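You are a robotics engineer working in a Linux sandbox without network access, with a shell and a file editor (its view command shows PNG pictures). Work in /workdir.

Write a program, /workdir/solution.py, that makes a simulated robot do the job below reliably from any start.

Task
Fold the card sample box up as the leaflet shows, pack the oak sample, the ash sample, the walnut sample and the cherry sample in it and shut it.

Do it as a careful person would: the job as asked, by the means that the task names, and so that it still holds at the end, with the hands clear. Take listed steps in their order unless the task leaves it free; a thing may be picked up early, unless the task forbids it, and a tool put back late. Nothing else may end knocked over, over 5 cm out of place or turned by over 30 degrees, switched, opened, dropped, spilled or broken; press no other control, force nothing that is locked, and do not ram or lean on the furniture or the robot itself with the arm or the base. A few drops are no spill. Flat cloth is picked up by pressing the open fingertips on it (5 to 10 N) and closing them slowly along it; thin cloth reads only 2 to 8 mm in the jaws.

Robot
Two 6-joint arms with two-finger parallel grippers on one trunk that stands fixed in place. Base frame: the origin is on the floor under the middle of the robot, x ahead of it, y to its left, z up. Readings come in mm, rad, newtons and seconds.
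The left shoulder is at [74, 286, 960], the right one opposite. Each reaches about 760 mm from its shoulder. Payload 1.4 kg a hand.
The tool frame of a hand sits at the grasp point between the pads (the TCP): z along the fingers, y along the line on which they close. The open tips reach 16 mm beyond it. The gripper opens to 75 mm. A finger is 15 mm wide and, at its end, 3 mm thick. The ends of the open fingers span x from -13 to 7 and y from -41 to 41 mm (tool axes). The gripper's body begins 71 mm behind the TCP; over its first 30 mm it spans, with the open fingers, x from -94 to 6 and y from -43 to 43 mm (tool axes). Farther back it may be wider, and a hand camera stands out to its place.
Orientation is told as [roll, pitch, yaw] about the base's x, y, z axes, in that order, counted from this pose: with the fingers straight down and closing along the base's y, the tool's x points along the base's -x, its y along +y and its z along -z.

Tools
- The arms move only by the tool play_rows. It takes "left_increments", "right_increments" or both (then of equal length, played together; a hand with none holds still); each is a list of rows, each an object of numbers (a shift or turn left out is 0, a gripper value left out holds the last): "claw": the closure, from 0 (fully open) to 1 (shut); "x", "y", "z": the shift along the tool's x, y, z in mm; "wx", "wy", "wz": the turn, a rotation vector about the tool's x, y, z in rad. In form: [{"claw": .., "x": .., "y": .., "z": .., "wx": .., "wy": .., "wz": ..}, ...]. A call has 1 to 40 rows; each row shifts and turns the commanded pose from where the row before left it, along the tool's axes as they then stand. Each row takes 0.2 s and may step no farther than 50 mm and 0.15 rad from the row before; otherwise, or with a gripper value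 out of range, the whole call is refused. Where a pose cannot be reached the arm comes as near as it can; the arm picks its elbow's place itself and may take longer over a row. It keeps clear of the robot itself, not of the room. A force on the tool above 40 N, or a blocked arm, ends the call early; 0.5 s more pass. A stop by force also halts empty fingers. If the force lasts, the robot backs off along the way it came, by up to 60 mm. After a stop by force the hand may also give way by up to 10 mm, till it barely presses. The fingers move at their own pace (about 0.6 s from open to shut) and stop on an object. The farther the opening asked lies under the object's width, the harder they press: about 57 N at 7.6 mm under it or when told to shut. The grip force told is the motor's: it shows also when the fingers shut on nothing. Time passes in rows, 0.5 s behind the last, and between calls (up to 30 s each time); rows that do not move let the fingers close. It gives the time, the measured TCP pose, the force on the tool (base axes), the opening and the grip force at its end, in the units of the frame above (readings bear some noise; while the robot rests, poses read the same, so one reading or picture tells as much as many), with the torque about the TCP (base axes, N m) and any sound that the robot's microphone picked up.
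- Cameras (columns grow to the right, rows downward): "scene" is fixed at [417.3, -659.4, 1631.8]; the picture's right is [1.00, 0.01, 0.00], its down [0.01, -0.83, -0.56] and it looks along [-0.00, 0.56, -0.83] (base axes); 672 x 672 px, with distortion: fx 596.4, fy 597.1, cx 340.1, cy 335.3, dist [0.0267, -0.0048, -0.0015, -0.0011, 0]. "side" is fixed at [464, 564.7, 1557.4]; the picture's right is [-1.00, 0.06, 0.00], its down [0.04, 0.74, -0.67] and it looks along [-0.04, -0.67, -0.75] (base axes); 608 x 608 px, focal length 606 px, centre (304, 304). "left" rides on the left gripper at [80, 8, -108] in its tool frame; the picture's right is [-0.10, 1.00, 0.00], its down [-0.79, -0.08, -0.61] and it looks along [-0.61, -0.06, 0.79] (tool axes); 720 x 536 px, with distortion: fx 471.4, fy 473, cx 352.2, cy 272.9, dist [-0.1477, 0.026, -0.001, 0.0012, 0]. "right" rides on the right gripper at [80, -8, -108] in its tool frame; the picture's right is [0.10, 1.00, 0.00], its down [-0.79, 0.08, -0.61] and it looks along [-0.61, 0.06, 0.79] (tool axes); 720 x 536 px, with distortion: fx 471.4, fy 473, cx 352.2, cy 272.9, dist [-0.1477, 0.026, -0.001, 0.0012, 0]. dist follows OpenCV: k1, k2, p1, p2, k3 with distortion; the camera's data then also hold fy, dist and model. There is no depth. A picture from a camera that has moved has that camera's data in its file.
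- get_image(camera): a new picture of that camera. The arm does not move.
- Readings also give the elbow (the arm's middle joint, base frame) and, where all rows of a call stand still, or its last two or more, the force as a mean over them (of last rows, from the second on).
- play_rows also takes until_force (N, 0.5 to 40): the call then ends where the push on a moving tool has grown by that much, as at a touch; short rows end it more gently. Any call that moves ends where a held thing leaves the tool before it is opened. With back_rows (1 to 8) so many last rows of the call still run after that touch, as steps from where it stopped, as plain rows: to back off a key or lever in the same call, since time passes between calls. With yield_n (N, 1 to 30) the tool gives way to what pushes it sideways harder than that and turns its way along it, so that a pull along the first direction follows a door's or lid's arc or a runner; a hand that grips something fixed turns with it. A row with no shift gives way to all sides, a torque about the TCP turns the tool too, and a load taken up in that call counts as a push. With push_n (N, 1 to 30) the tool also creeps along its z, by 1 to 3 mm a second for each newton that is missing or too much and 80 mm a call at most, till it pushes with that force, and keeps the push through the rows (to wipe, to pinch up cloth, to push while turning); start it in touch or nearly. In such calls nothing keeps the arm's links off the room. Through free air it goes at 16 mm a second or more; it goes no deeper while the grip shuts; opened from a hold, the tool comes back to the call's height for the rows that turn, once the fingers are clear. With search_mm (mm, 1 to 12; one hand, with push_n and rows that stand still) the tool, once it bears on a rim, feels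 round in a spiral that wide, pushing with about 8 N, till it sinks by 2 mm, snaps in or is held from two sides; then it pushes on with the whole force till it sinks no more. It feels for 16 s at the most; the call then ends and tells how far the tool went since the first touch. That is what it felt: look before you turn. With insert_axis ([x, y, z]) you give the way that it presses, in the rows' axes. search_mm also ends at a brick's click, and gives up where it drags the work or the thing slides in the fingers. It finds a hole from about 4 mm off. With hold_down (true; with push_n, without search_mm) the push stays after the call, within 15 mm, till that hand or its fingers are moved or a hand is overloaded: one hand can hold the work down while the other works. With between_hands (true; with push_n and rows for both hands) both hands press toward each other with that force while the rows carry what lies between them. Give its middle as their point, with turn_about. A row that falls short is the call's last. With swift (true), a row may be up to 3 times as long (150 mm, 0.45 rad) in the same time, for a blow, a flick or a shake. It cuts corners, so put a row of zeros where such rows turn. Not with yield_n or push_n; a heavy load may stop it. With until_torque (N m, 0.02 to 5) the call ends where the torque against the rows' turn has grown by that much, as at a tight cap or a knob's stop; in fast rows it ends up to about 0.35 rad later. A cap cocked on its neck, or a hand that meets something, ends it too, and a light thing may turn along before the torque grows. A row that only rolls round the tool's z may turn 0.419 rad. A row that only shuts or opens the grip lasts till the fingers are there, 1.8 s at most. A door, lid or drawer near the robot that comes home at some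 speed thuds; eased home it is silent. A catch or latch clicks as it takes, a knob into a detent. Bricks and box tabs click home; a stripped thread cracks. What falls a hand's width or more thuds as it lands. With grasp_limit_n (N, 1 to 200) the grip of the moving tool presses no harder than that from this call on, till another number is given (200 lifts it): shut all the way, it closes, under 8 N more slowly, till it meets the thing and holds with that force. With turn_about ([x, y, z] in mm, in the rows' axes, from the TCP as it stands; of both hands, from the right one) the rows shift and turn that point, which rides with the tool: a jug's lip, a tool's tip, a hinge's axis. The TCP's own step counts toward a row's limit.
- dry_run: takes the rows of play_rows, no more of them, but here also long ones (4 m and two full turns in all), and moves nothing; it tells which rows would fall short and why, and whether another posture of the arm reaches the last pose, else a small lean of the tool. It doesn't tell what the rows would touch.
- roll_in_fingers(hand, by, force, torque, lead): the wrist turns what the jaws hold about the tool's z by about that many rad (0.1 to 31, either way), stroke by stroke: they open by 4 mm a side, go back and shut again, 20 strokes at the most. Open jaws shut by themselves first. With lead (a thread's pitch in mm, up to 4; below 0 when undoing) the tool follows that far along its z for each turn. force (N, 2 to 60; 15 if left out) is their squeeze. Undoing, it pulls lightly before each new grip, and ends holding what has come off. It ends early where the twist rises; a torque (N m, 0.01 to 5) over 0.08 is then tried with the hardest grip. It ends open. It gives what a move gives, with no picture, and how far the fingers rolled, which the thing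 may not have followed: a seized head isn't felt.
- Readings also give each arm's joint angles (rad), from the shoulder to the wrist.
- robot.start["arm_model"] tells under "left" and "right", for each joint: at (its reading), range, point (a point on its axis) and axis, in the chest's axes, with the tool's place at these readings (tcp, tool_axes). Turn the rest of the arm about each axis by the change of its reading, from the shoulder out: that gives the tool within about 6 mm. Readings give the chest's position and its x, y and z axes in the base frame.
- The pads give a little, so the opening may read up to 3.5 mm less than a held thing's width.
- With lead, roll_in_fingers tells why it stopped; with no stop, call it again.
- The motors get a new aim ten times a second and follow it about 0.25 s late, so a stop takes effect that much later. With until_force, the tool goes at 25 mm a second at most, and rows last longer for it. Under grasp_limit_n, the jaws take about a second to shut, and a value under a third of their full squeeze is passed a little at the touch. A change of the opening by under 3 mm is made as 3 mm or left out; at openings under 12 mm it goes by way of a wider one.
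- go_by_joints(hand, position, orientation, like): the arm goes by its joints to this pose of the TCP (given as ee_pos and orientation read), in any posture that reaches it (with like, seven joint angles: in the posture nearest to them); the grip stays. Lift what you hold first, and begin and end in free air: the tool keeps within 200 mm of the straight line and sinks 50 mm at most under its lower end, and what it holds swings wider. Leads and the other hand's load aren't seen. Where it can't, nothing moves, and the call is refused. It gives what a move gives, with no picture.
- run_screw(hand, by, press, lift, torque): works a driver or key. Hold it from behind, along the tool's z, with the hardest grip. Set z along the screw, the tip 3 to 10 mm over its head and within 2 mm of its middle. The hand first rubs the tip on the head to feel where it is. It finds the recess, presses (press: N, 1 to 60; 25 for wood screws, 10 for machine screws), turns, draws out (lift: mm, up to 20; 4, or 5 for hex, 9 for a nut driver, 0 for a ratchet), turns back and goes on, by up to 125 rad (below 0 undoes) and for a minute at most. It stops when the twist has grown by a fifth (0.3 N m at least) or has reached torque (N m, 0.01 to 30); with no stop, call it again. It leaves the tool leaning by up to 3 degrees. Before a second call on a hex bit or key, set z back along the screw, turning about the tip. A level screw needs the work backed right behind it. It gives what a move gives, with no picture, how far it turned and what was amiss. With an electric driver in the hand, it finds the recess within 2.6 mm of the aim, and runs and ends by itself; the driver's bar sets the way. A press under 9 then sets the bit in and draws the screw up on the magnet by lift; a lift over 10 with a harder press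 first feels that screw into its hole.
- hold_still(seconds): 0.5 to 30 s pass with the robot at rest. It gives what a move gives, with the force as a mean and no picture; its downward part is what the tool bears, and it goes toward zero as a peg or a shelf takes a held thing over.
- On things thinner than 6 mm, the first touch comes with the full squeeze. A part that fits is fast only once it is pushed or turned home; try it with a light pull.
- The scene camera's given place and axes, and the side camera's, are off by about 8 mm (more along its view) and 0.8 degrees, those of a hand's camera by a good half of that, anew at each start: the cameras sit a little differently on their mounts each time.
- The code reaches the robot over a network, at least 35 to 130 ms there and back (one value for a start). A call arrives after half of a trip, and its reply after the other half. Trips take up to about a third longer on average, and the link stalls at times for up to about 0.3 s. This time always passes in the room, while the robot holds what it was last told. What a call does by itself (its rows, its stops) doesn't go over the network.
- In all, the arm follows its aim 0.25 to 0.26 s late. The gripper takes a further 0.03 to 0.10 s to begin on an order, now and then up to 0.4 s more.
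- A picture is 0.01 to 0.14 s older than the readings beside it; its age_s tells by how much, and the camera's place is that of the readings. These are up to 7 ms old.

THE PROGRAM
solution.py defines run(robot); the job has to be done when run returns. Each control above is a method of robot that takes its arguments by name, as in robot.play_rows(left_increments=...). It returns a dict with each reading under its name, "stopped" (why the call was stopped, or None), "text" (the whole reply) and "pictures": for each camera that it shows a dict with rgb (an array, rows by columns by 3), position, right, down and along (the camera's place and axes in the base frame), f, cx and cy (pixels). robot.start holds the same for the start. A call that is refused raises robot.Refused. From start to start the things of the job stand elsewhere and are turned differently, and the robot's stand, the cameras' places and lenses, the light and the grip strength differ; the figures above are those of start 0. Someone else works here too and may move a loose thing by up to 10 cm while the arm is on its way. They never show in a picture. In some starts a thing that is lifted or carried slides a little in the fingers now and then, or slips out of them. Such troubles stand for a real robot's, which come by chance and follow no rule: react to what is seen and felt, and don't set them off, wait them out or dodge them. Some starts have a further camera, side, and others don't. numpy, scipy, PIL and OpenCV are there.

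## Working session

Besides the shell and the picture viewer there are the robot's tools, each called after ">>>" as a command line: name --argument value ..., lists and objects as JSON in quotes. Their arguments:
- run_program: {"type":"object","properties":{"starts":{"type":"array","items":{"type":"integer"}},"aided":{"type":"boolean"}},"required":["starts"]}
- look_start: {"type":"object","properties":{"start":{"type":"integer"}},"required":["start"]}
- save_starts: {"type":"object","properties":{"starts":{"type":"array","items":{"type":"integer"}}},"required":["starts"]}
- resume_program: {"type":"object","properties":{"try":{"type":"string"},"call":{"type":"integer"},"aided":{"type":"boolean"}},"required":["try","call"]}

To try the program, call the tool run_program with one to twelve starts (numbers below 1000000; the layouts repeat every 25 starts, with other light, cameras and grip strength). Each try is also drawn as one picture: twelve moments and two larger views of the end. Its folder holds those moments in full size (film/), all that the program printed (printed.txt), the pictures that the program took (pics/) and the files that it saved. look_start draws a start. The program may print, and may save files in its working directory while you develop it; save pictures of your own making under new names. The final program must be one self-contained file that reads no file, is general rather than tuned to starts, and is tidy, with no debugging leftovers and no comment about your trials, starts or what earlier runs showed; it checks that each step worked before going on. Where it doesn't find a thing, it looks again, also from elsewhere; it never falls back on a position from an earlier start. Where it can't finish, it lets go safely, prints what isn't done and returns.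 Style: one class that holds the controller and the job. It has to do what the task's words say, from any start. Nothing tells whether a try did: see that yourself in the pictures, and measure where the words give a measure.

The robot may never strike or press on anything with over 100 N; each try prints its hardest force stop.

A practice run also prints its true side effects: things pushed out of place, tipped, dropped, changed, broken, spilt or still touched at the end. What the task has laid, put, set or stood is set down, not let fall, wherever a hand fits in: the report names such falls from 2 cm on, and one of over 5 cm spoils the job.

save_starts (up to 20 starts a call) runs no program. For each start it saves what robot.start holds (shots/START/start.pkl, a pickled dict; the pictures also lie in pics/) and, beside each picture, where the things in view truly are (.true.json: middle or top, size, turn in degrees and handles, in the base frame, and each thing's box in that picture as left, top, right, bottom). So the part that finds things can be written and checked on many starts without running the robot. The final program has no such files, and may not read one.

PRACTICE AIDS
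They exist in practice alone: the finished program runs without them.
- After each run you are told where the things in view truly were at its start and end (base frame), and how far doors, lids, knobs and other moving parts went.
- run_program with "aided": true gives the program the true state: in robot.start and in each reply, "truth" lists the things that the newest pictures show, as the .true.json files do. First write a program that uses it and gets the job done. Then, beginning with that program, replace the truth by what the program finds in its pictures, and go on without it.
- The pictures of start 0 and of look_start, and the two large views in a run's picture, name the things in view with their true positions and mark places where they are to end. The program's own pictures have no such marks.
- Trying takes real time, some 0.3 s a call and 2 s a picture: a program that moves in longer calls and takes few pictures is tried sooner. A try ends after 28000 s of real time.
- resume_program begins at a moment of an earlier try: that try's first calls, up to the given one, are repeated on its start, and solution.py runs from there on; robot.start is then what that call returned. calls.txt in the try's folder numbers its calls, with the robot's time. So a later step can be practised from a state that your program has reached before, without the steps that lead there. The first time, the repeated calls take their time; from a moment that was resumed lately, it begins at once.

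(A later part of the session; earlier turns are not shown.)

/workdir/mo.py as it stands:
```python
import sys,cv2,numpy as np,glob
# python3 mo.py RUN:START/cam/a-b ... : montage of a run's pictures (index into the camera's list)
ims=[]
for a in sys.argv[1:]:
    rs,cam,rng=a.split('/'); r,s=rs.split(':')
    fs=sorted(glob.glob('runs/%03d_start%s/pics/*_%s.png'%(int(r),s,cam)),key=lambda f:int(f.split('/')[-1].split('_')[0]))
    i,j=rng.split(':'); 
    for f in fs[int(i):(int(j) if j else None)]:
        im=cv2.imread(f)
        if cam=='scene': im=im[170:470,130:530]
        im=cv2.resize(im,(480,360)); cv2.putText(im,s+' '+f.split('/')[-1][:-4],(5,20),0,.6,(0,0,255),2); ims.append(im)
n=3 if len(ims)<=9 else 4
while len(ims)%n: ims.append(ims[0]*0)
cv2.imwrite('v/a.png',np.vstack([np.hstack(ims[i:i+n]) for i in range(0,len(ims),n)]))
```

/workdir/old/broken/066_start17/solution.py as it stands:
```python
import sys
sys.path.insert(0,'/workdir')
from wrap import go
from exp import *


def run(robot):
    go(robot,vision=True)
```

>>> run_program --starts '[200,203,205,208,210,215,216,222]'

```text
start 200: the program ran to its end; ended at 1955 s after 1225 calls; force stops 0; side effects: none; picture: runs/073_start200/film.png
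truly, at the start (base frame, mm): card sample box middle [395.0, -117.0, 741.0], turned -24.0 degrees; oak sample middle [530.0, -312.0, 748.0], turned 42.0 degrees; card sample box inside top [396.0, -116.0, 743.0], turned -24.0 degrees; ash sample middle [514.0, -468.0, 748.0], turned -172.0 degrees; walnut sample middle [365.0, 234.0, 748.0], turned -86.0 degrees; cherry sample middle [460.0, 254.0, 748.0], turned -89.0 degrees; card sample box wall top middle [343.0, -235.0, 741.0], turned to -0.0 degrees (shut 90.0, open 0.0); card sample box inner wall middle [332.0, -259.0, 741.0], turned to 0.0 degrees (shut 90.0, open 0.0); card sample box front wall middle [354.0, -210.0, 741.0], turned to -0.0 degrees (shut 90.0, open 0.0); card sample box left back ear middle [329.0, 21.0, 741.0], turned to 0.0 degrees (shut 90.0, open 0.0); card sample box right front ear middle [459.0, -258.0, 741.0], turned to -0.0 degrees (shut 90.0, open 0.0); card sample box left side middle [289.0, -71.0, 741.0], turned to 0.0 degrees (shut 90.0, open 0.0); card sample box left lid wing middle [379.0, 108.0, 741.0], turned to 0.0 degrees (shut 90.0, open 0.0); card sample box right side middle [501.0, -164.0, 741.0], turned to 0.0 degrees (shut 90.0, open 0.0); card sample box left front ear middle [248.0, -165.0, 741.0], turned to -0.0 degrees (shut 90.0, open 0.0); card sample box back wall middle [435.0, -25.0, 741.0], turned to -0.0 degrees (shut 90.0, open 0.0)
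truly, at the end (base frame, mm): card sample box middle [390.0, -111.0, 741.0], turned 4.0 degrees; oak sample middle [430.0, -134.0, 751.0], turned -86.0 degrees; card sample box inside top [390.0, -109.0, 743.0], turned 4.0 degrees; ash sample middle [353.0, -141.0, 751.0], turned -86.0 degrees; walnut sample middle [351.0, -82.0, 751.0], turned -87.0 degrees; cherry sample middle [427.0, -77.0, 751.0], turned -87.0 degrees; card sample box wall top middle [395.0, -184.0, 790.0], turned to 88.4 degrees (shut 90.0, open 0.0); card sample box front wall middle [395.0, -188.0, 766.0], turned to 89.4 degrees (shut 90.0, open 0.0); card sample box inner wall middle [395.0, -180.0, 766.0], turned to 90.7 degrees (shut 90.0, open 0.0); card sample box left front ear middle [332.0, -188.0, 766.0], turned to 89.6 degrees (shut 90.0, open 0.0); card sample box right front ear middle [457.0, -180.0, 766.0], turned to 89.6 degrees (shut 90.0, open 0.0); card sample box lid middle [390.0, -104.0, 787.0], turned to 94.7 degrees (shut 90.0, open 0.0); card sample box left side middle [299.0, -117.0, 766.0], turned to 89.7 degrees (shut 90.0, open 0.0); card sample box left lid wing middle [304.0, -112.0, 768.0], turned to 93.6 degrees (shut 90.0, open 0.0); card sample box back wall middle [385.0, -33.0, 766.0], turned to 87.5 degrees (shut 90.0, open 0.0); card sample box right lid wing middle [476.0, -101.0, 768.0], turned to 91.1 degrees (shut 90.0, open 0.0)
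truly, parts that move: card sample box wall top turns from 90 (shut) to 0 (open) degrees: -0 at the start, -0.4 to 89 on the way, 88.4 at the end; card sample box inner wall turns from 90 (shut) to 0 (open) degrees: 0 at the start, 0 to 127.4 on the way, 90.7 at the end; card sample box front wall turns from 90 (shut) to 0 (open) degrees: -0 at the start, -0.1 to 90.6 on the way, 89.4 at the end; card sample box left back ear turns from 90 (shut) to 0 (open) degrees: 0 at the start, -29.6 to 166.6 on the way, 89.4 at the end; card sample box right front ear turns from 90 (shut) to 0 (open) degrees: -0 at the start, -17.2 to 164.3 on the way, 89.6 at the end; card sample box left side turns from 90 (shut) to 0 (open) degrees: 0 at the start, 0 to 147.4 on the way, 89.7 at the end; card sample box left lid wing turns from 90 (shut) to 0 (open) degrees: 0 at the start, 0 to 169 on the way, 93.6 at the end; card sample box right side turns from 90 (shut) to 0 (open) degrees: 0 at the start, 0 to 142.8 on the way, 89.7 at the end
Stopped while moving the oak sample out of the way: the oak sample is not in the jaws
The box is folded, packed and shut.

start 203: the program ran to its end; ended at 1943 s after 1222 calls; force stops 0; side effects: none; picture: runs/073_start203/film.png
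truly, at the start (base frame, mm): card sample box middle [392.0, -55.0, 741.0], turned 15.0 degrees; oak sample middle [589.0, -384.0, 748.0], turned 150.0 degrees; card sample box inside top [392.0, -53.0, 743.0], turned 15.0 degrees; ash sample middle [473.0, -299.0, 748.0], turned 1.0 degrees; walnut sample middle [297.0, 332.0, 748.0], turned -18.0 degrees; cherry sample middle [521.0, 434.0, 748.0], turned 94.0 degrees; card sample box left side middle [281.0, -84.0, 741.0], turned to 0.0 degrees (shut 90.0, open 0.0); card sample box lid middle [343.0, 135.0, 741.0], turned to -0.0 degrees (shut 90.0, open 0.0); card sample box left front ear middle [307.0, -183.0, 741.0], turned to -0.0 degrees (shut 90.0, open 0.0); card sample box left lid wing middle [240.0, 111.0, 741.0], turned to 0.0 degrees (shut 90.0, open 0.0); card sample box lid flap middle [320.0, 223.0, 741.0], turned to 0.0 degrees (shut 90.0, open 0.0); card sample box front wall middle [418.0, -152.0, 741.0], turned to -0.0 degrees (shut 90.0, open 0.0); card sample box left back ear middle [255.0, 13.0, 741.0], turned to 0.0 degrees (shut 90.0, open 0.0); card sample box back wall middle [367.0, 43.0, 741.0], turned to -0.0 degrees (shut 90.0, open 0.0); card sample box wall top middle [425.0, -179.0, 741.0], turned to -0.0 degrees (shut 90.0, open 0.0); card sample box right lid wing middle [444.0, 165.0, 741.0], turned to 0.0 degrees (shut 90.0, open 0.0)
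truly, at the end (base frame, mm): card sample box middle [380.0, -95.0, 741.0], turned 3.0 degrees; oak sample middle [421.0, -119.0, 751.0], turned -87.0 degrees; card sample box inside top [380.0, -93.0, 743.0], turned 3.0 degrees; ash sample middle [343.0, -122.0, 751.0], turned -87.0 degrees; walnut sample middle [341.0, -64.0, 751.0], turned -88.0 degrees; cherry sample middle [417.0, -64.0, 751.0], turned 94.0 degrees; card sample box wall top middle [384.0, -168.0, 790.0], turned to 88.1 degrees (shut 90.0, open 0.0); card sample box front wall middle [384.0, -171.0, 766.0], turned to 89.4 degrees (shut 90.0, open 0.0); card sample box inner wall middle [384.0, -164.0, 766.0], turned to 91.0 degrees (shut 90.0, open 0.0); card sample box lid flap middle [384.0, -160.0, 763.0], turned to 84.6 degrees (shut 90.0, open 0.0); card sample box lid middle [380.0, -88.0, 786.0], turned to 95.1 degrees (shut 90.0, open 0.0); card sample box back wall middle [376.0, -17.0, 766.0], turned to 87.6 degrees (shut 90.0, open 0.0); card sample box left back ear middle [312.0, -24.0, 766.0], turned to 89.5 degrees (shut 90.0, open 0.0); card sample box right back ear middle [441.0, -18.0, 766.0], turned to 89.5 degrees (shut 90.0, open 0.0); card sample box left side middle [289.0, -99.0, 766.0], turned to 89.7 degrees (shut 90.0, open 0.0); card sample box left lid wing middle [295.0, -94.0, 768.0], turned to 94.6 degrees (shut 90.0, open 0.0)
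truly, parts that move: card sample box left side turns from 90 (shut) to 0 (open) degrees: 0 at the start, 0 to 145.4 on the way, 89.7 at the end; card sample box lid turns from 90 (shut) to 0 (open) degrees: -0 at the start, -0.2 to 95.1 on the way, 95.1 at the end; card sample box left front ear turns from 90 (shut) to 0 (open) degrees: -0 at the start, -24.3 to 166.6 on the way, 89.6 at the end; card sample box left lid wing turns from 90 (shut) to 0 (open) degrees: 0 at the start, 0 to 169.2 on the way, 94.6 at the end; card sample box lid flap turns from 90 (shut) to 0 (open) degrees: 0 at the start, 0 to 109.5 on the way, 84.6 at the end; card sample box front wall turns from 90 (shut) to 0 (open) degrees: -0 at the start, -0.1 to 90.7 on the way, 89.4 at the end; card sample box left back ear turns from 90 (shut) to 0 (open) degrees: 0 at the start, -24.3 to 156.1 on the way, 89.5 at the end; card sample box back wall turns from 90 (shut) to 0 (open) degrees: -0 at the start, -0.1 to 90.5 on the way, 87.6 at the end
The box is folded, packed and shut.

start 205: the program ran to its end; ended at 1970 s after 1201 calls; force stops 0; side effects: none; picture: runs/073_start205/film.png
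truly, at the start (base frame, mm): card sample box middle [461.0, -126.0, 741.0], turned -27.0 degrees; oak sample middle [586.0, -473.0, 748.0], turned 112.0 degrees; card sample box inside top [462.0, -125.0, 743.0], turned -27.0 degrees; ash sample middle [533.0, -374.0, 748.0], turned 38.0 degrees; walnut sample middle [405.0, 203.0, 748.0], turned 171.0 degrees; cherry sample middle [630.0, 284.0, 748.0], turned -57.0 degrees; card sample box left back ear middle [403.0, 15.0, 741.0], turned to 0.0 degrees (shut 90.0, open 0.0); card sample box left side middle [358.0, -74.0, 741.0], turned to 0.0 degrees (shut 90.0, open 0.0); card sample box left lid wing middle [457.0, 99.0, 741.0], turned to 0.0 degrees (shut 90.0, open 0.0); card sample box left front ear middle [312.0, -166.0, 741.0], turned to -0.0 degrees (shut 90.0, open 0.0); card sample box back wall middle [507.0, -36.0, 741.0], turned to -0.0 degrees (shut 90.0, open 0.0); card sample box lid middle [550.0, 49.0, 741.0], turned to 0.0 degrees (shut 90.0, open 0.0); card sample box front wall middle [416.0, -216.0, 741.0], turned to -0.0 degrees (shut 90.0, open 0.0); card sample box wall top middle [404.0, -241.0, 741.0], turned to -0.0 degrees (shut 90.0, open 0.0); card sample box inner wall middle [392.0, -265.0, 741.0], turned to 0.0 degrees (shut 90.0, open 0.0); card sample box lid flap middle [591.0, 131.0, 741.0], turned to 0.0 degrees (shut 90.0, open 0.0)
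truly, at the end (base frame, mm): card sample box middle [400.0, -103.0, 741.0], turned 7.0 degrees; oak sample middle [444.0, -125.0, 751.0], turned 98.0 degrees; card sample box inside top [400.0, -101.0, 743.0], turned 7.0 degrees; ash sample middle [368.0, -134.0, 751.0], turned 98.0 degrees; walnut sample middle [357.0, -78.0, 751.0], turned 96.0 degrees; cherry sample middle [434.0, -69.0, 751.0], turned -83.0 degrees; card sample box wall top middle [410.0, -176.0, 790.0], turned to 88.2 degrees (shut 90.0, open 0.0); card sample box front wall middle [410.0, -179.0, 766.0], turned to 89.4 degrees (shut 90.0, open 0.0); card sample box inner wall middle [409.0, -172.0, 766.0], turned to 91.0 degrees (shut 90.0, open 0.0); card sample box lid flap middle [409.0, -167.0, 763.0], turned to 84.6 degrees (shut 90.0, open 0.0); card sample box right front ear middle [472.0, -168.0, 766.0], turned to 89.6 degrees (shut 90.0, open 0.0); card sample box lid middle [399.0, -96.0, 786.0], turned to 95.1 degrees (shut 90.0, open 0.0); card sample box left side middle [309.0, -115.0, 766.0], turned to 89.7 degrees (shut 90.0, open 0.0); card sample box left lid wing middle [315.0, -109.0, 768.0], turned to 95.8 degrees (shut 90.0, open 0.0); card sample box back wall middle [390.0, -26.0, 766.0], turned to 87.6 degrees (shut 90.0, open 0.0); card sample box left back ear middle [327.0, -38.0, 766.0], turned to 89.5 degrees (shut 90.0, open 0.0)
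truly, parts that move: card sample box left back ear turns from 90 (shut) to 0 (open) degrees: 0 at the start, -30.1 to 157.6 on the way, 89.5 at the end; card sample box left side turns from 90 (shut) to 0 (open) degrees: 0 at the start, 0 to 147.6 on the way, 89.7 at the end; card sample box left lid wing turns from 90 (shut) to 0 (open) degrees: 0 at the start, 0 to 172 on the way, 95.8 at the end; card sample box left front ear turns from 90 (shut) to 0 (open) degrees: -0 at the start, -30.2 to 159.5 on the way, 89.6 at the end; card sample box back wall turns from 90 (shut) to 0 (open) degrees: -0 at the start, -0.1 to 90.5 on the way, 87.6 at the end; card sample box lid turns from 90 (shut) to 0 (open) degrees: 0 at the start, -0.3 to 95.1 on the way, 95.1 at the end; card sample box front wall turns from 90 (shut) to 0 (open) degrees: -0 at the start, -0.1 to 90.7 on the way, 89.4 at the end; card sample box wall top turns from 90 (shut) to 0 (open) degrees: -0 at the start, -0.5 to 89 on the way, 88.2 at the end
The box is folded, packed and shut.

start 208: the program ran to its end; ended at 1810 s after 1157 calls; force stops 0; side effects: none; picture: runs/073_start208/film.png
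truly, at the start (base frame, mm): card sample box middle [514.0, 74.0, 741.0], turned 151.0 degrees; oak sample middle [516.0, -287.0, 748.0], turned -34.0 degrees; card sample box inside top [513.0, 72.0, 743.0], turned 151.0 degrees; ash sample middle [433.0, -335.0, 748.0], turned -87.0 degrees; walnut sample middle [417.0, 335.0, 748.0], turned -153.0 degrees; cherry sample middle [633.0, 371.0, 748.0], turned 82.0 degrees; card sample box right lid wing middle [326.0, -51.0, 741.0], turned to 0.0 degrees (shut 90.0, open 0.0); card sample box lid flap middle [376.0, -178.0, 741.0], turned to 0.0 degrees (shut 90.0, open 0.0); card sample box lid middle [420.0, -98.0, 741.0], turned to 0.0 degrees (shut 90.0, open 0.0); card sample box right back ear middle [365.0, 41.0, 741.0], turned to 0.0 degrees (shut 90.0, open 0.0); card sample box back wall middle [466.0, -15.0, 741.0], turned to -0.0 degrees (shut 90.0, open 0.0); card sample box left lid wing middle [511.0, -152.0, 741.0], turned to 0.0 degrees (shut 90.0, open 0.0); card sample box right side middle [413.0, 129.0, 741.0], turned to 0.0 degrees (shut 90.0, open 0.0); card sample box right front ear middle [462.0, 219.0, 741.0], turned to -0.0 degrees (shut 90.0, open 0.0); card sample box left back ear middle [567.0, -69.0, 741.0], turned to 0.0 degrees (shut 90.0, open 0.0); card sample box front wall middle [562.0, 162.0, 741.0], turned to -0.0 degrees (shut 90.0, open 0.0)
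truly, at the end (base frame, mm): card sample box middle [390.0, 103.0, 741.0], turned 177.0 degrees; oak sample middle [425.0, 72.0, 751.0], turned -92.0 degrees; card sample box inside top [390.0, 101.0, 743.0], turned 177.0 degrees; ash sample middle [348.0, 73.0, 751.0], turned -91.0 degrees; walnut sample middle [353.0, 131.0, 751.0], turned -93.0 degrees; cherry sample middle [430.0, 132.0, 751.0], turned 86.0 degrees; card sample box wall top middle [394.0, 177.0, 790.0], turned to 88.3 degrees (shut 90.0, open 0.0); card sample box front wall middle [394.0, 180.0, 766.0], turned to 89.4 degrees (shut 90.0, open 0.0); card sample box inner wall middle [394.0, 173.0, 766.0], turned to 90.9 degrees (shut 90.0, open 0.0); card sample box lid flap middle [393.0, 168.0, 763.0], turned to 84.6 degrees (shut 90.0, open 0.0); card sample box lid middle [389.0, 96.0, 786.0], turned to 95.1 degrees (shut 90.0, open 0.0); card sample box right side middle [298.0, 108.0, 766.0], turned to 89.7 degrees (shut 90.0, open 0.0); card sample box right lid wing middle [304.0, 103.0, 768.0], turned to 93.3 degrees (shut 90.0, open 0.0); card sample box back wall middle [386.0, 26.0, 766.0], turned to 87.6 degrees (shut 90.0, open 0.0); card sample box right back ear middle [321.0, 33.0, 766.0], turned to 89.5 degrees (shut 90.0, open 0.0); card sample box left lid wing middle [475.0, 94.0, 768.0], turned to 93.2 degrees (shut 90.0, open 0.0)
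truly, parts that move: card sample box right lid wing turns from 90 (shut) to 0 (open) degrees: 0 at the start, 0 to 167.4 on the way, 93.3 at the end; card sample box lid flap turns from 90 (shut) to 0 (open) degrees: 0 at the start, 0 to 108.9 on the way, 84.6 at the end; card sample box lid turns from 90 (shut) to 0 (open) degrees: 0 at the start, -0.2 to 95.1 on the way, 95.1 at the end; card sample box right back ear turns from 90 (shut) to 0 (open) degrees: 0 at the start, -25.8 to 166.3 on the way, 89.5 at the end; card sample box back wall turns from 90 (shut) to 0 (open) degrees: -0 at the start, -1.5 to 90.6 on the way, 87.6 at the end; card sample box left lid wing turns from 90 (shut) to 0 (open) degrees: 0 at the start, 0 to 170.6 on the way, 93.2 at the end; card sample box right side turns from 90 (shut) to 0 (open) degrees: 0 at the start, 0 to 145.8 on the way, 89.7 at the end; card sample box right front ear turns from 90 (shut) to 0 (open) degrees: -0 at the start, -25.8 to 163.3 on the way, 89.6 at the end
The box is folded, packed and shut.

start 210: the program ran to its end; ended at 2010 s after 1212 calls; force stops 0; side effects: none; picture: runs/073_start210/film.png
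truly, at the start (base frame, mm): card sample box middle [463.0, -30.0, 741.0], turned -14.0 degrees; oak sample middle [412.0, -383.0, 748.0], turned -138.0 degrees; card sample box inside top [463.0, -28.0, 743.0], turned -14.0 degrees; ash sample middle [717.0, -310.0, 748.0], turned 111.0 degrees; walnut sample middle [605.0, 448.0, 748.0], turned -19.0 degrees; cherry sample middle [465.0, 336.0, 748.0], turned -115.0 degrees; card sample box left back ear middle [375.0, 96.0, 741.0], turned to 0.0 degrees (shut 90.0, open 0.0); card sample box left front ear middle [326.0, -101.0, 741.0], turned to -0.0 degrees (shut 90.0, open 0.0); card sample box inner wall middle [425.0, -180.0, 741.0], turned to 0.0 degrees (shut 90.0, open 0.0); card sample box wall top middle [431.0, -154.0, 741.0], turned to -0.0 degrees (shut 90.0, open 0.0); card sample box front wall middle [438.0, -127.0, 741.0], turned to -0.0 degrees (shut 90.0, open 0.0); card sample box left side middle [351.0, -1.0, 741.0], turned to 0.0 degrees (shut 90.0, open 0.0); card sample box left lid wing middle [409.0, 189.0, 741.0], turned to 0.0 degrees (shut 90.0, open 0.0); card sample box back wall middle [487.0, 68.0, 741.0], turned to -0.0 degrees (shut 90.0, open 0.0); card sample box right front ear middle [550.0, -157.0, 741.0], turned to -0.0 degrees (shut 90.0, open 0.0); card sample box lid middle [511.0, 161.0, 741.0], turned to 0.0 degrees (shut 90.0, open 0.0)
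truly, at the end (base frame, mm): card sample box middle [391.0, -115.0, 741.0], turned 4.0 degrees; oak sample middle [429.0, -138.0, 751.0], turned -86.0 degrees; card sample box inside top [391.0, -113.0, 743.0], turned 4.0 degrees; ash sample middle [354.0, -146.0, 751.0], turned 95.0 degrees; walnut sample middle [351.0, -87.0, 751.0], turned -87.0 degrees; cherry sample middle [426.0, -81.0, 751.0], turned -88.0 degrees; card sample box wall top middle [395.0, -188.0, 790.0], turned to 88.5 degrees (shut 90.0, open 0.0); card sample box front wall middle [396.0, -191.0, 766.0], turned to 89.4 degrees (shut 90.0, open 0.0); card sample box inner wall middle [395.0, -184.0, 766.0], turned to 90.6 degrees (shut 90.0, open 0.0); card sample box lid flap middle [395.0, -180.0, 763.0], turned to 84.6 degrees (shut 90.0, open 0.0); card sample box lid middle [390.0, -108.0, 786.0], turned to 95.1 degrees (shut 90.0, open 0.0); card sample box left side middle [299.0, -121.0, 766.0], turned to 89.7 degrees (shut 90.0, open 0.0); card sample box left lid wing middle [305.0, -115.0, 768.0], turned to 93.4 degrees (shut 90.0, open 0.0); card sample box right lid wing middle [476.0, -105.0, 768.0], turned to 94.3 degrees (shut 90.0, open 0.0); card sample box right side middle [482.0, -109.0, 766.0], turned to 89.7 degrees (shut 90.0, open 0.0); card sample box back wall middle [386.0, -37.0, 766.0], turned to 87.6 degrees (shut 90.0, open 0.0)
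truly, parts that move: card sample box left back ear turns from 90 (shut) to 0 (open) degrees: 0 at the start, -32.3 to 157.6 on the way, 89.5 at the end; card sample box left front ear turns from 90 (shut) to 0 (open) degrees: -0 at the start, -32.4 to 166 on the way, 89.6 at the end; card sample box inner wall turns from 90 (shut) to 0 (open) degrees: 0 at the start, 0 to 127.7 on the way, 90.6 at the end; card sample box wall top turns from 90 (shut) to 0 (open) degrees: -0 at the start, -0.6 to 89.6 on the way, 88.5 at the end; card sample box front wall turns from 90 (shut) to 0 (open) degrees: -0 at the start, -0.1 to 90.6 on the way, 89.4 at the end; card sample box left side turns from 90 (shut) to 0 (open) degrees: 0 at the start, 0 to 148.2 on the way, 89.7 at the end; card sample box left lid wing turns from 90 (shut) to 0 (open) degrees: 0 at the start, 0 to 167.4 on the way, 93.4 at the end; card sample box back wall turns from 90 (shut) to 0 (open) degrees: -0 at the start, -0.1 to 90.5 on the way, 87.6 at the end
The box is folded, packed and shut.

start 215: the program ran to its end; ended at 1913 s after 1217 calls; force stops 0; side effects: none; picture: runs/073_start215/film.png
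truly, at the start (base frame, mm): card sample box middle [458.0, 7.0, 741.0], turned -28.0 degrees; oak sample middle [333.0, -243.0, 748.0], turned -31.0 degrees; card sample box inside top [459.0, 8.0, 743.0], turned -28.0 degrees; ash sample middle [532.0, -269.0, 748.0], turned -15.0 degrees; walnut sample middle [474.0, 372.0, 748.0], turned 8.0 degrees; cherry sample middle [439.0, 495.0, 748.0], turned 17.0 degrees; card sample box left back ear middle [403.0, 150.0, 741.0], turned to 0.0 degrees (shut 90.0, open 0.0); card sample box left lid wing middle [459.0, 232.0, 741.0], turned to 0.0 degrees (shut 90.0, open 0.0); card sample box left side middle [356.0, 61.0, 741.0], turned to 0.0 degrees (shut 90.0, open 0.0); card sample box left front ear middle [308.0, -29.0, 741.0], turned to -0.0 degrees (shut 90.0, open 0.0); card sample box back wall middle [505.0, 96.0, 741.0], turned to -0.0 degrees (shut 90.0, open 0.0); card sample box inner wall middle [385.0, -130.0, 741.0], turned to 0.0 degrees (shut 90.0, open 0.0); card sample box wall top middle [398.0, -106.0, 741.0], turned to -0.0 degrees (shut 90.0, open 0.0); card sample box front wall middle [411.0, -82.0, 741.0], turned to -0.0 degrees (shut 90.0, open 0.0); card sample box lid middle [550.0, 180.0, 741.0], turned to 0.0 degrees (shut 90.0, open 0.0); card sample box lid flap middle [593.0, 260.0, 741.0], turned to 0.0 degrees (shut 90.0, open 0.0)
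truly, at the end (base frame, mm): card sample box middle [389.0, -102.0, 741.0], turned 1.0 degrees; oak sample middle [428.0, -129.0, 751.0], turned 91.0 degrees; card sample box inside top [389.0, -100.0, 743.0], turned 1.0 degrees; card sample box wall top middle [391.0, -175.0, 790.0], turned to 88.4 degrees (shut 90.0, open 0.0); card sample box front wall middle [391.0, -179.0, 766.0], turned to 89.4 degrees (shut 90.0, open 0.0); card sample box inner wall middle [391.0, -171.0, 766.0], turned to 90.8 degrees (shut 90.0, open 0.0); card sample box left front ear middle [328.0, -177.0, 766.0], turned to 89.6 degrees (shut 90.0, open 0.0); card sample box lid flap middle [391.0, -167.0, 764.0], turned to 84.9 degrees (shut 90.0, open 0.0); card sample box lid middle [389.0, -95.0, 787.0], turned to 94.8 degrees (shut 90.0, open 0.0); card sample box left side middle [298.0, -104.0, 766.0], turned to 89.7 degrees (shut 90.0, open 0.0); card sample box back wall middle [387.0, -24.0, 766.0], turned to 87.5 degrees (shut 90.0, open 0.0); card sample box left lid wing middle [303.0, -99.0, 768.0], turned to 91.6 degrees (shut 90.0, open 0.0); card sample box left back ear middle [323.0, -30.0, 766.0], turned to 89.4 degrees (shut 90.0, open 0.0); card sample box right side middle [481.0, -100.0, 766.0], turned to 89.7 degrees (shut 90.0, open 0.0); card sample box right lid wing middle [476.0, -95.0, 768.0], turned to 90.3 degrees (shut 90.0, open 0.0); card sample box right back ear middle [452.0, -27.0, 766.0], turned to 89.4 degrees (shut 90.0, open 0.0)
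truly, parts that move: card sample box left back ear turns from 90 (shut) to 0 (open) degrees: 0 at the start, -50.5 to 160.6 on the way, 89.4 at the end; card sample box left lid wing turns from 90 (shut) to 0 (open) degrees: 0 at the start, 0 to 168.3 on the way, 91.6 at the end; card sample box left side turns from 90 (shut) to 0 (open) degrees: 0 at the start, 0 to 153.2 on the way, 89.7 at the end; card sample box left front ear turns from 90 (shut) to 0 (open) degrees: -0 at the start, -50.6 to 166.9 on the way, 89.6 at the end; card sample box back wall turns from 90 (shut) to 0 (open) degrees: -0 at the start, -0.1 to 90.5 on the way, 87.5 at the end; card sample box inner wall turns from 90 (shut) to 0 (open) degrees: 0 at the start, 0 to 127.8 on the way, 90.8 at the end; card sample box wall top turns from 90 (shut) to 0 (open) degrees: -0 at the start, -0.5 to 88.8 on the way, 88.4 at the end; card sample box front wall turns from 90 (shut) to 0 (open) degrees: -0 at the start, -0.1 to 90.6 on the way, 89.4 at the end
The box is folded, packed and shut.

start 216: the program ran to its end; ended at 1643 s after 1005 calls; force stops 0; side effects: none; picture: runs/073_start216/film.png
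truly, at the start (base frame, mm): card sample box middle [461.0, -120.0, 741.0], turned 138.0 degrees; oak sample middle [391.0, -466.0, 748.0], turned 53.0 degrees; card sample box inside top [460.0, -121.0, 743.0], turned 138.0 degrees; ash sample middle [557.0, -433.0, 748.0], turned -152.0 degrees; walnut sample middle [355.0, 116.0, 748.0], turned 178.0 degrees; cherry sample middle [472.0, 186.0, 748.0], turned -127.0 degrees; card sample box lid middle [329.0, -265.0, 741.0], turned to -0.0 degrees (shut 90.0, open 0.0); card sample box left lid wing middle [405.0, -338.0, 741.0], turned to 0.0 degrees (shut 90.0, open 0.0); card sample box lid flap middle [267.0, -332.0, 741.0], turned to 0.0 degrees (shut 90.0, open 0.0); card sample box back wall middle [393.0, -194.0, 741.0], turned to -0.0 degrees (shut 90.0, open 0.0); card sample box right lid wing middle [249.0, -196.0, 741.0], turned to 0.0 degrees (shut 90.0, open 0.0); card sample box left back ear middle [479.0, -272.0, 741.0], turned to 0.0 degrees (shut 90.0, open 0.0); card sample box right side middle [375.0, -42.0, 741.0], turned to 0.0 degrees (shut 90.0, open 0.0); card sample box right back ear middle [308.0, -116.0, 741.0], turned to 0.0 degrees (shut 90.0, open 0.0); card sample box right front ear middle [444.0, 34.0, 741.0], turned to -0.0 degrees (shut 90.0, open 0.0); card sample box left side middle [546.0, -198.0, 741.0], turned to 0.0 degrees (shut 90.0, open 0.0)
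truly, at the end (base frame, mm): card sample box middle [396.0, 102.0, 741.0], turned 178.0 degrees; oak sample middle [391.0, -466.0, 748.0], turned 53.0 degrees; card sample box inside top [396.0, 100.0, 743.0], turned 178.0 degrees; ash sample middle [557.0, -433.0, 748.0], turned -152.0 degrees; cherry sample middle [419.0, 390.0, 748.0], turned -75.0 degrees; card sample box lid flap middle [389.0, -160.0, 825.0], turned to 52.8 degrees (shut 90.0, open 0.0); card sample box right lid wing middle [305.0, -82.0, 800.0], turned to 95.6 degrees (shut 90.0, open 0.0); card sample box lid middle [391.0, -88.0, 782.0], turned to 1.8 degrees (shut 90.0, open 0.0); card sample box wall top middle [398.0, 175.0, 790.0], turned to 87.0 degrees (shut 90.0, open 0.0); card sample box left lid wing middle [476.0, -87.0, 800.0], turned to 93.6 degrees (shut 90.0, open 0.0); card sample box front wall middle [398.0, 178.0, 766.0], turned to 89.4 degrees (shut 90.0, open 0.0); card sample box inner wall middle [398.0, 171.0, 766.0], turned to 92.2 degrees (shut 90.0, open 0.0); card sample box right front ear middle [335.0, 177.0, 766.0], turned to 89.6 degrees (shut 90.0, open 0.0); card sample box left front ear middle [461.0, 173.0, 766.0], turned to 89.6 degrees (shut 90.0, open 0.0); card sample box back wall middle [393.0, 2.0, 749.0], turned to 18.4 degrees (shut 90.0, open 0.0); card sample box right side middle [304.0, 104.0, 766.0], turned to 89.0 degrees (shut 90.0, open 0.0)
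truly, parts that move: card sample box lid turns from 90 (shut) to 0 (open) degrees: -0 at the start, -0 to 15.9 on the way, 1.8 at the end; card sample box left lid wing turns from 90 (shut) to 0 (open) degrees: 0 at the start, 0 to 168.7 on the way, 93.6 at the end; card sample box lid flap turns from 90 (shut) to 0 (open) degrees: 0 at the start, 0 to 112.8 on the way, 52.8 at the end; card sample box back wall turns from 90 (shut) to 0 (open) degrees: -0 at the start, -0.1 to 53.6 on the way, 18.4 at the end; card sample box right lid wing turns from 90 (shut) to 0 (open) degrees: 0 at the start, 0 to 167.8 on the way, 95.6 at the end; card sample box left back ear turns from 90 (shut) to 0 (open) degrees: 0 at the start, -16.9 to 153.7 on the way, 82.7 at the end; card sample box right side turns from 90 (shut) to 0 (open) degrees: 0 at the start, 0 to 144 on the way, 89 at the end; card sample box right back ear turns from 90 (shut) to 0 (open) degrees: 0 at the start, -20.8 to 157.1 on the way, 79.6 at the end
Not finished: gave up while raising the back wall (the box does not look as it should); this and the later steps are not done.

start 222: the program ran to its end; ended at 1764 s after 1085 calls; force stops 0; side effects: none; picture: runs/073_start222/film.png
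truly, at the start (base frame, mm): card sample box middle [378.0, 69.0, 741.0], turned 11.0 degrees; oak sample middle [288.0, -363.0, 748.0], turned -58.0 degrees; card sample box inside top [377.0, 71.0, 743.0], turned 11.0 degrees; ash sample middle [508.0, -248.0, 748.0], turned -108.0 degrees; walnut sample middle [304.0, 492.0, 748.0], turned -126.0 degrees; cherry sample middle [536.0, 406.0, 748.0], turned -101.0 degrees; card sample box left front ear middle [285.0, -54.0, 741.0], turned to -0.0 degrees (shut 90.0, open 0.0); card sample box inner wall middle [409.0, -83.0, 741.0], turned to 0.0 degrees (shut 90.0, open 0.0); card sample box wall top middle [403.0, -57.0, 741.0], turned to -0.0 degrees (shut 90.0, open 0.0); card sample box front wall middle [398.0, -30.0, 741.0], turned to -0.0 degrees (shut 90.0, open 0.0); card sample box left side middle [264.0, 46.0, 741.0], turned to 0.0 degrees (shut 90.0, open 0.0); card sample box lid middle [339.0, 261.0, 741.0], turned to 0.0 degrees (shut 90.0, open 0.0); card sample box left lid wing middle [235.0, 243.0, 741.0], turned to 0.0 degrees (shut 90.0, open 0.0); card sample box back wall middle [358.0, 168.0, 741.0], turned to -0.0 degrees (shut 90.0, open 0.0); card sample box lid flap middle [321.0, 351.0, 741.0], turned to 0.0 degrees (shut 90.0, open 0.0); card sample box left back ear middle [245.0, 144.0, 741.0], turned to 0.0 degrees (shut 90.0, open 0.0)
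truly, at the end (base frame, mm): card sample box middle [396.0, -104.0, 741.0], turned 5.0 degrees; oak sample middle [436.0, -127.0, 751.0], turned -86.0 degrees; ash sample middle [360.0, -134.0, 751.0], turned -86.0 degrees; walnut sample middle [354.0, -76.0, 751.0], turned 94.0 degrees; cherry sample middle [432.0, -71.0, 751.0], turned -86.0 degrees; card sample box wall top middle [403.0, -178.0, 790.0], turned to 89.7 degrees (shut 90.0, open 0.0); card sample box front wall middle [403.0, -181.0, 766.0], turned to 89.4 degrees (shut 90.0, open 0.0); card sample box inner wall middle [403.0, -174.0, 766.0], turned to 89.5 degrees (shut 90.0, open 0.0); card sample box lid flap middle [402.0, -169.0, 764.0], turned to 84.9 degrees (shut 90.0, open 0.0); card sample box right front ear middle [465.0, -172.0, 766.0], turned to 89.6 degrees (shut 90.0, open 0.0); card sample box lid middle [396.0, -97.0, 787.0], turned to 94.8 degrees (shut 90.0, open 0.0); card sample box left side middle [305.0, -113.0, 766.0], turned to 89.7 degrees (shut 90.0, open 0.0); card sample box left lid wing middle [310.0, -107.0, 768.0], turned to 92.4 degrees (shut 90.0, open 0.0); card sample box back wall middle [389.0, -27.0, 766.0], turned to 87.5 degrees (shut 90.0, open 0.0); card sample box right lid wing middle [482.0, -92.0, 768.0], turned to 93.1 degrees (shut 90.0, open 0.0); card sample box right side middle [488.0, -96.0, 766.0], turned to 89.7 degrees (shut 90.0, open 0.0)
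truly, parts that move: card sample box left front ear turns from 90 (shut) to 0 (open) degrees: -0 at the start, -26 to 161.9 on the way, 89.6 at the end; card sample box inner wall turns from 90 (shut) to 0 (open) degrees: 0 at the start, 0 to 127.5 on the way, 89.5 at the end; card sample box wall top turns from 90 (shut) to 0 (open) degrees: -0 at the start, -0.4 to 90.6 on the way, 89.7 at the end; card sample box front wall turns from 90 (shut) to 0 (open) degrees: -0 at the start, -0.1 to 90.7 on the way, 89.4 at the end; card sample box left side turns from 90 (shut) to 0 (open) degrees: 0 at the start, 0 to 146 on the way, 89.7 at the end; card sample box lid turns from 90 (shut) to 0 (open) degrees: 0 at the start, -0.1 to 95.1 on the way, 94.8 at the end; card sample box left lid wing turns from 90 (shut) to 0 (open) degrees: 0 at the start, 0 to 166.1 on the way, 92.4 at the end; card sample box back wall turns from 90 (shut) to 0 (open) degrees: -0 at the start, -0.1 to 90.5 on the way, 87.5 at the end
The box is folded, packed and shut.
```

```bash
cd /workdir && grep -H . runs/073_start*/printed.txt; ls runs/073_start216 runs/073_start216/pics | tail -40; tail -60 runs/073_start216/calls.txt | cut -c1-220
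```

```text
runs/073_start200/printed.txt:Stopped while moving the oak sample out of the way: the oak sample is not in the jaws
runs/073_start200/printed.txt:The box is folded, packed and shut.
runs/073_start203/printed.txt:The box is folded, packed and shut.
runs/073_start205/printed.txt:The box is folded, packed and shut.
runs/073_start208/printed.txt:The box is folded, packed and shut.
runs/073_start210/printed.txt:The box is folded, packed and shut.
runs/073_start215/printed.txt:The box is folded, packed and shut.
runs/073_start216/printed.txt:Not finished: gave up while raising the back wall (the box does not look as it should); this and the later steps are not done.
runs/073_start222/printed.txt:The box is folded, packed and shut.
824_right.json
824_right.png
825_scene.json
825_scene.png
843_left.json
843_left.png
844_right.json
844_right.png
845_scene.json
845_scene.png
885_left.json
885_left.png
886_right.json
886_right.png
887_scene.json
887_scene.png
922_left.json
922_left.png
923_right.json
923_right.png
924_scene.json
924_scene.png
925_left.json
925_left.png
926_right.json
926_right.png
927_scene.json
927_scene.png
957_left.json
957_left.png
958_right.json
958_right.png
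959_scene.json
959_scene.png
989_left.json
989_left.png
990_right.json
990_right.png
991_scene.json
991_scene.png
946 1529.5 s get_image
947 1529.7 s get_image
948 1534.6 s play_rows
949 1535.8 s play_rows
950 1541.0 s play_rows
951 1546.0 s play_rows
952 1547.0 s play_rows
953 1547.9 s play_rows
954 1548.9 s play_rows
955 1549.9 s play_rows
956 1551.5 s play_rows
957 1553.2 s play_rows
958 1554.2 s play_rows
959 1555.2 s play_rows
960 1556.2 s play_rows
961 1557.2 s play_rows
962 1558.2 s play_rows
963 1559.2 s play_rows
964 1560.2 s play_rows
965 1561.1 s play_rows
966 1562.1 s play_rows
967 1563.1 s play_rows
968 1564.1 s play_rows
969 1565.1 s play_rows
970 1566.0 s play_rows
971 1567.1 s play_rows
972 1568.1 s play_rows
973 1571.9 s play_rows
974 1577.3 s play_rows
975 1578.3 s play_rows
976 1580.7 s play_rows
977 1585.1 s play_rows
978 1586.3 s play_rows
979 1586.3 s get_image
980 1586.5 s get_image
981 1586.5 s get_image
982 1591.4 s get_image
983 1591.5 s get_image
984 1591.6 s get_image
985 1601.5 s play_rows
986 1605.5 s play_rows
987 1605.6 s get_image
988 1605.7 s get_image
989 1609.4 s play_rows
990 1612.8 s play_rows
991 1612.9 s get_image
992 1613.0 s get_image
993 1617.7 s play_rows
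994 1622.2 s play_rows
995 1622.3 s get_image
996 1622.4 s get_image
997 1628.9 s play_rows
998 1629.9 s play_rows
999 1635.1 s play_rows
1000 1635.9 s play_rows
1001 1636.0 s get_image
1002 1636.0 s get_image
1003 1636.1 s get_image
1004 1642.0 s go_by_joints
1005 1642.8 s go_by_joints
```

```bash
cd /workdir && python3 mo.py 73:215/right/-3: 73:200/right/-3: 73:215/scene/-2: && ls src && wc -l src/*.py && cat build.sh mk.sh
```

```text
1_head.py
2_arm.py
3_sight.py
3b_track.py
4_calib.py
5_spot.py
6_survey.py
7_samples.py
8_fold.py
9_job.py
  294 src/1_head.py
  235 src/2_arm.py
  202 src/3_sight.py
   60 src/3b_track.py
   41 src/4_calib.py
   47 src/5_spot.py
  130 src/6_survey.py
  130 src/7_samples.py
  413 src/8_fold.py
  124 src/9_job.py
 1676 total
cd /workdir && cat $(ls src/*.py | LC_ALL=C sort) > final.py
# sh mk.sh 'cls=Exp,cks={..}' : build final.py and write the dev solution.py
cd /workdir && sh build.sh && printf "import sys\nsys.path.insert(0,'/workdir')\nfrom wrap import go\nfrom exp import *\n\n\ndef run(robot):\n    go(robot,$1)\n" > solution.py && cd /tmp && python3 -c "import runpy; runpy.run_path('/workdir/solution.py')['run']" && echo ok
```

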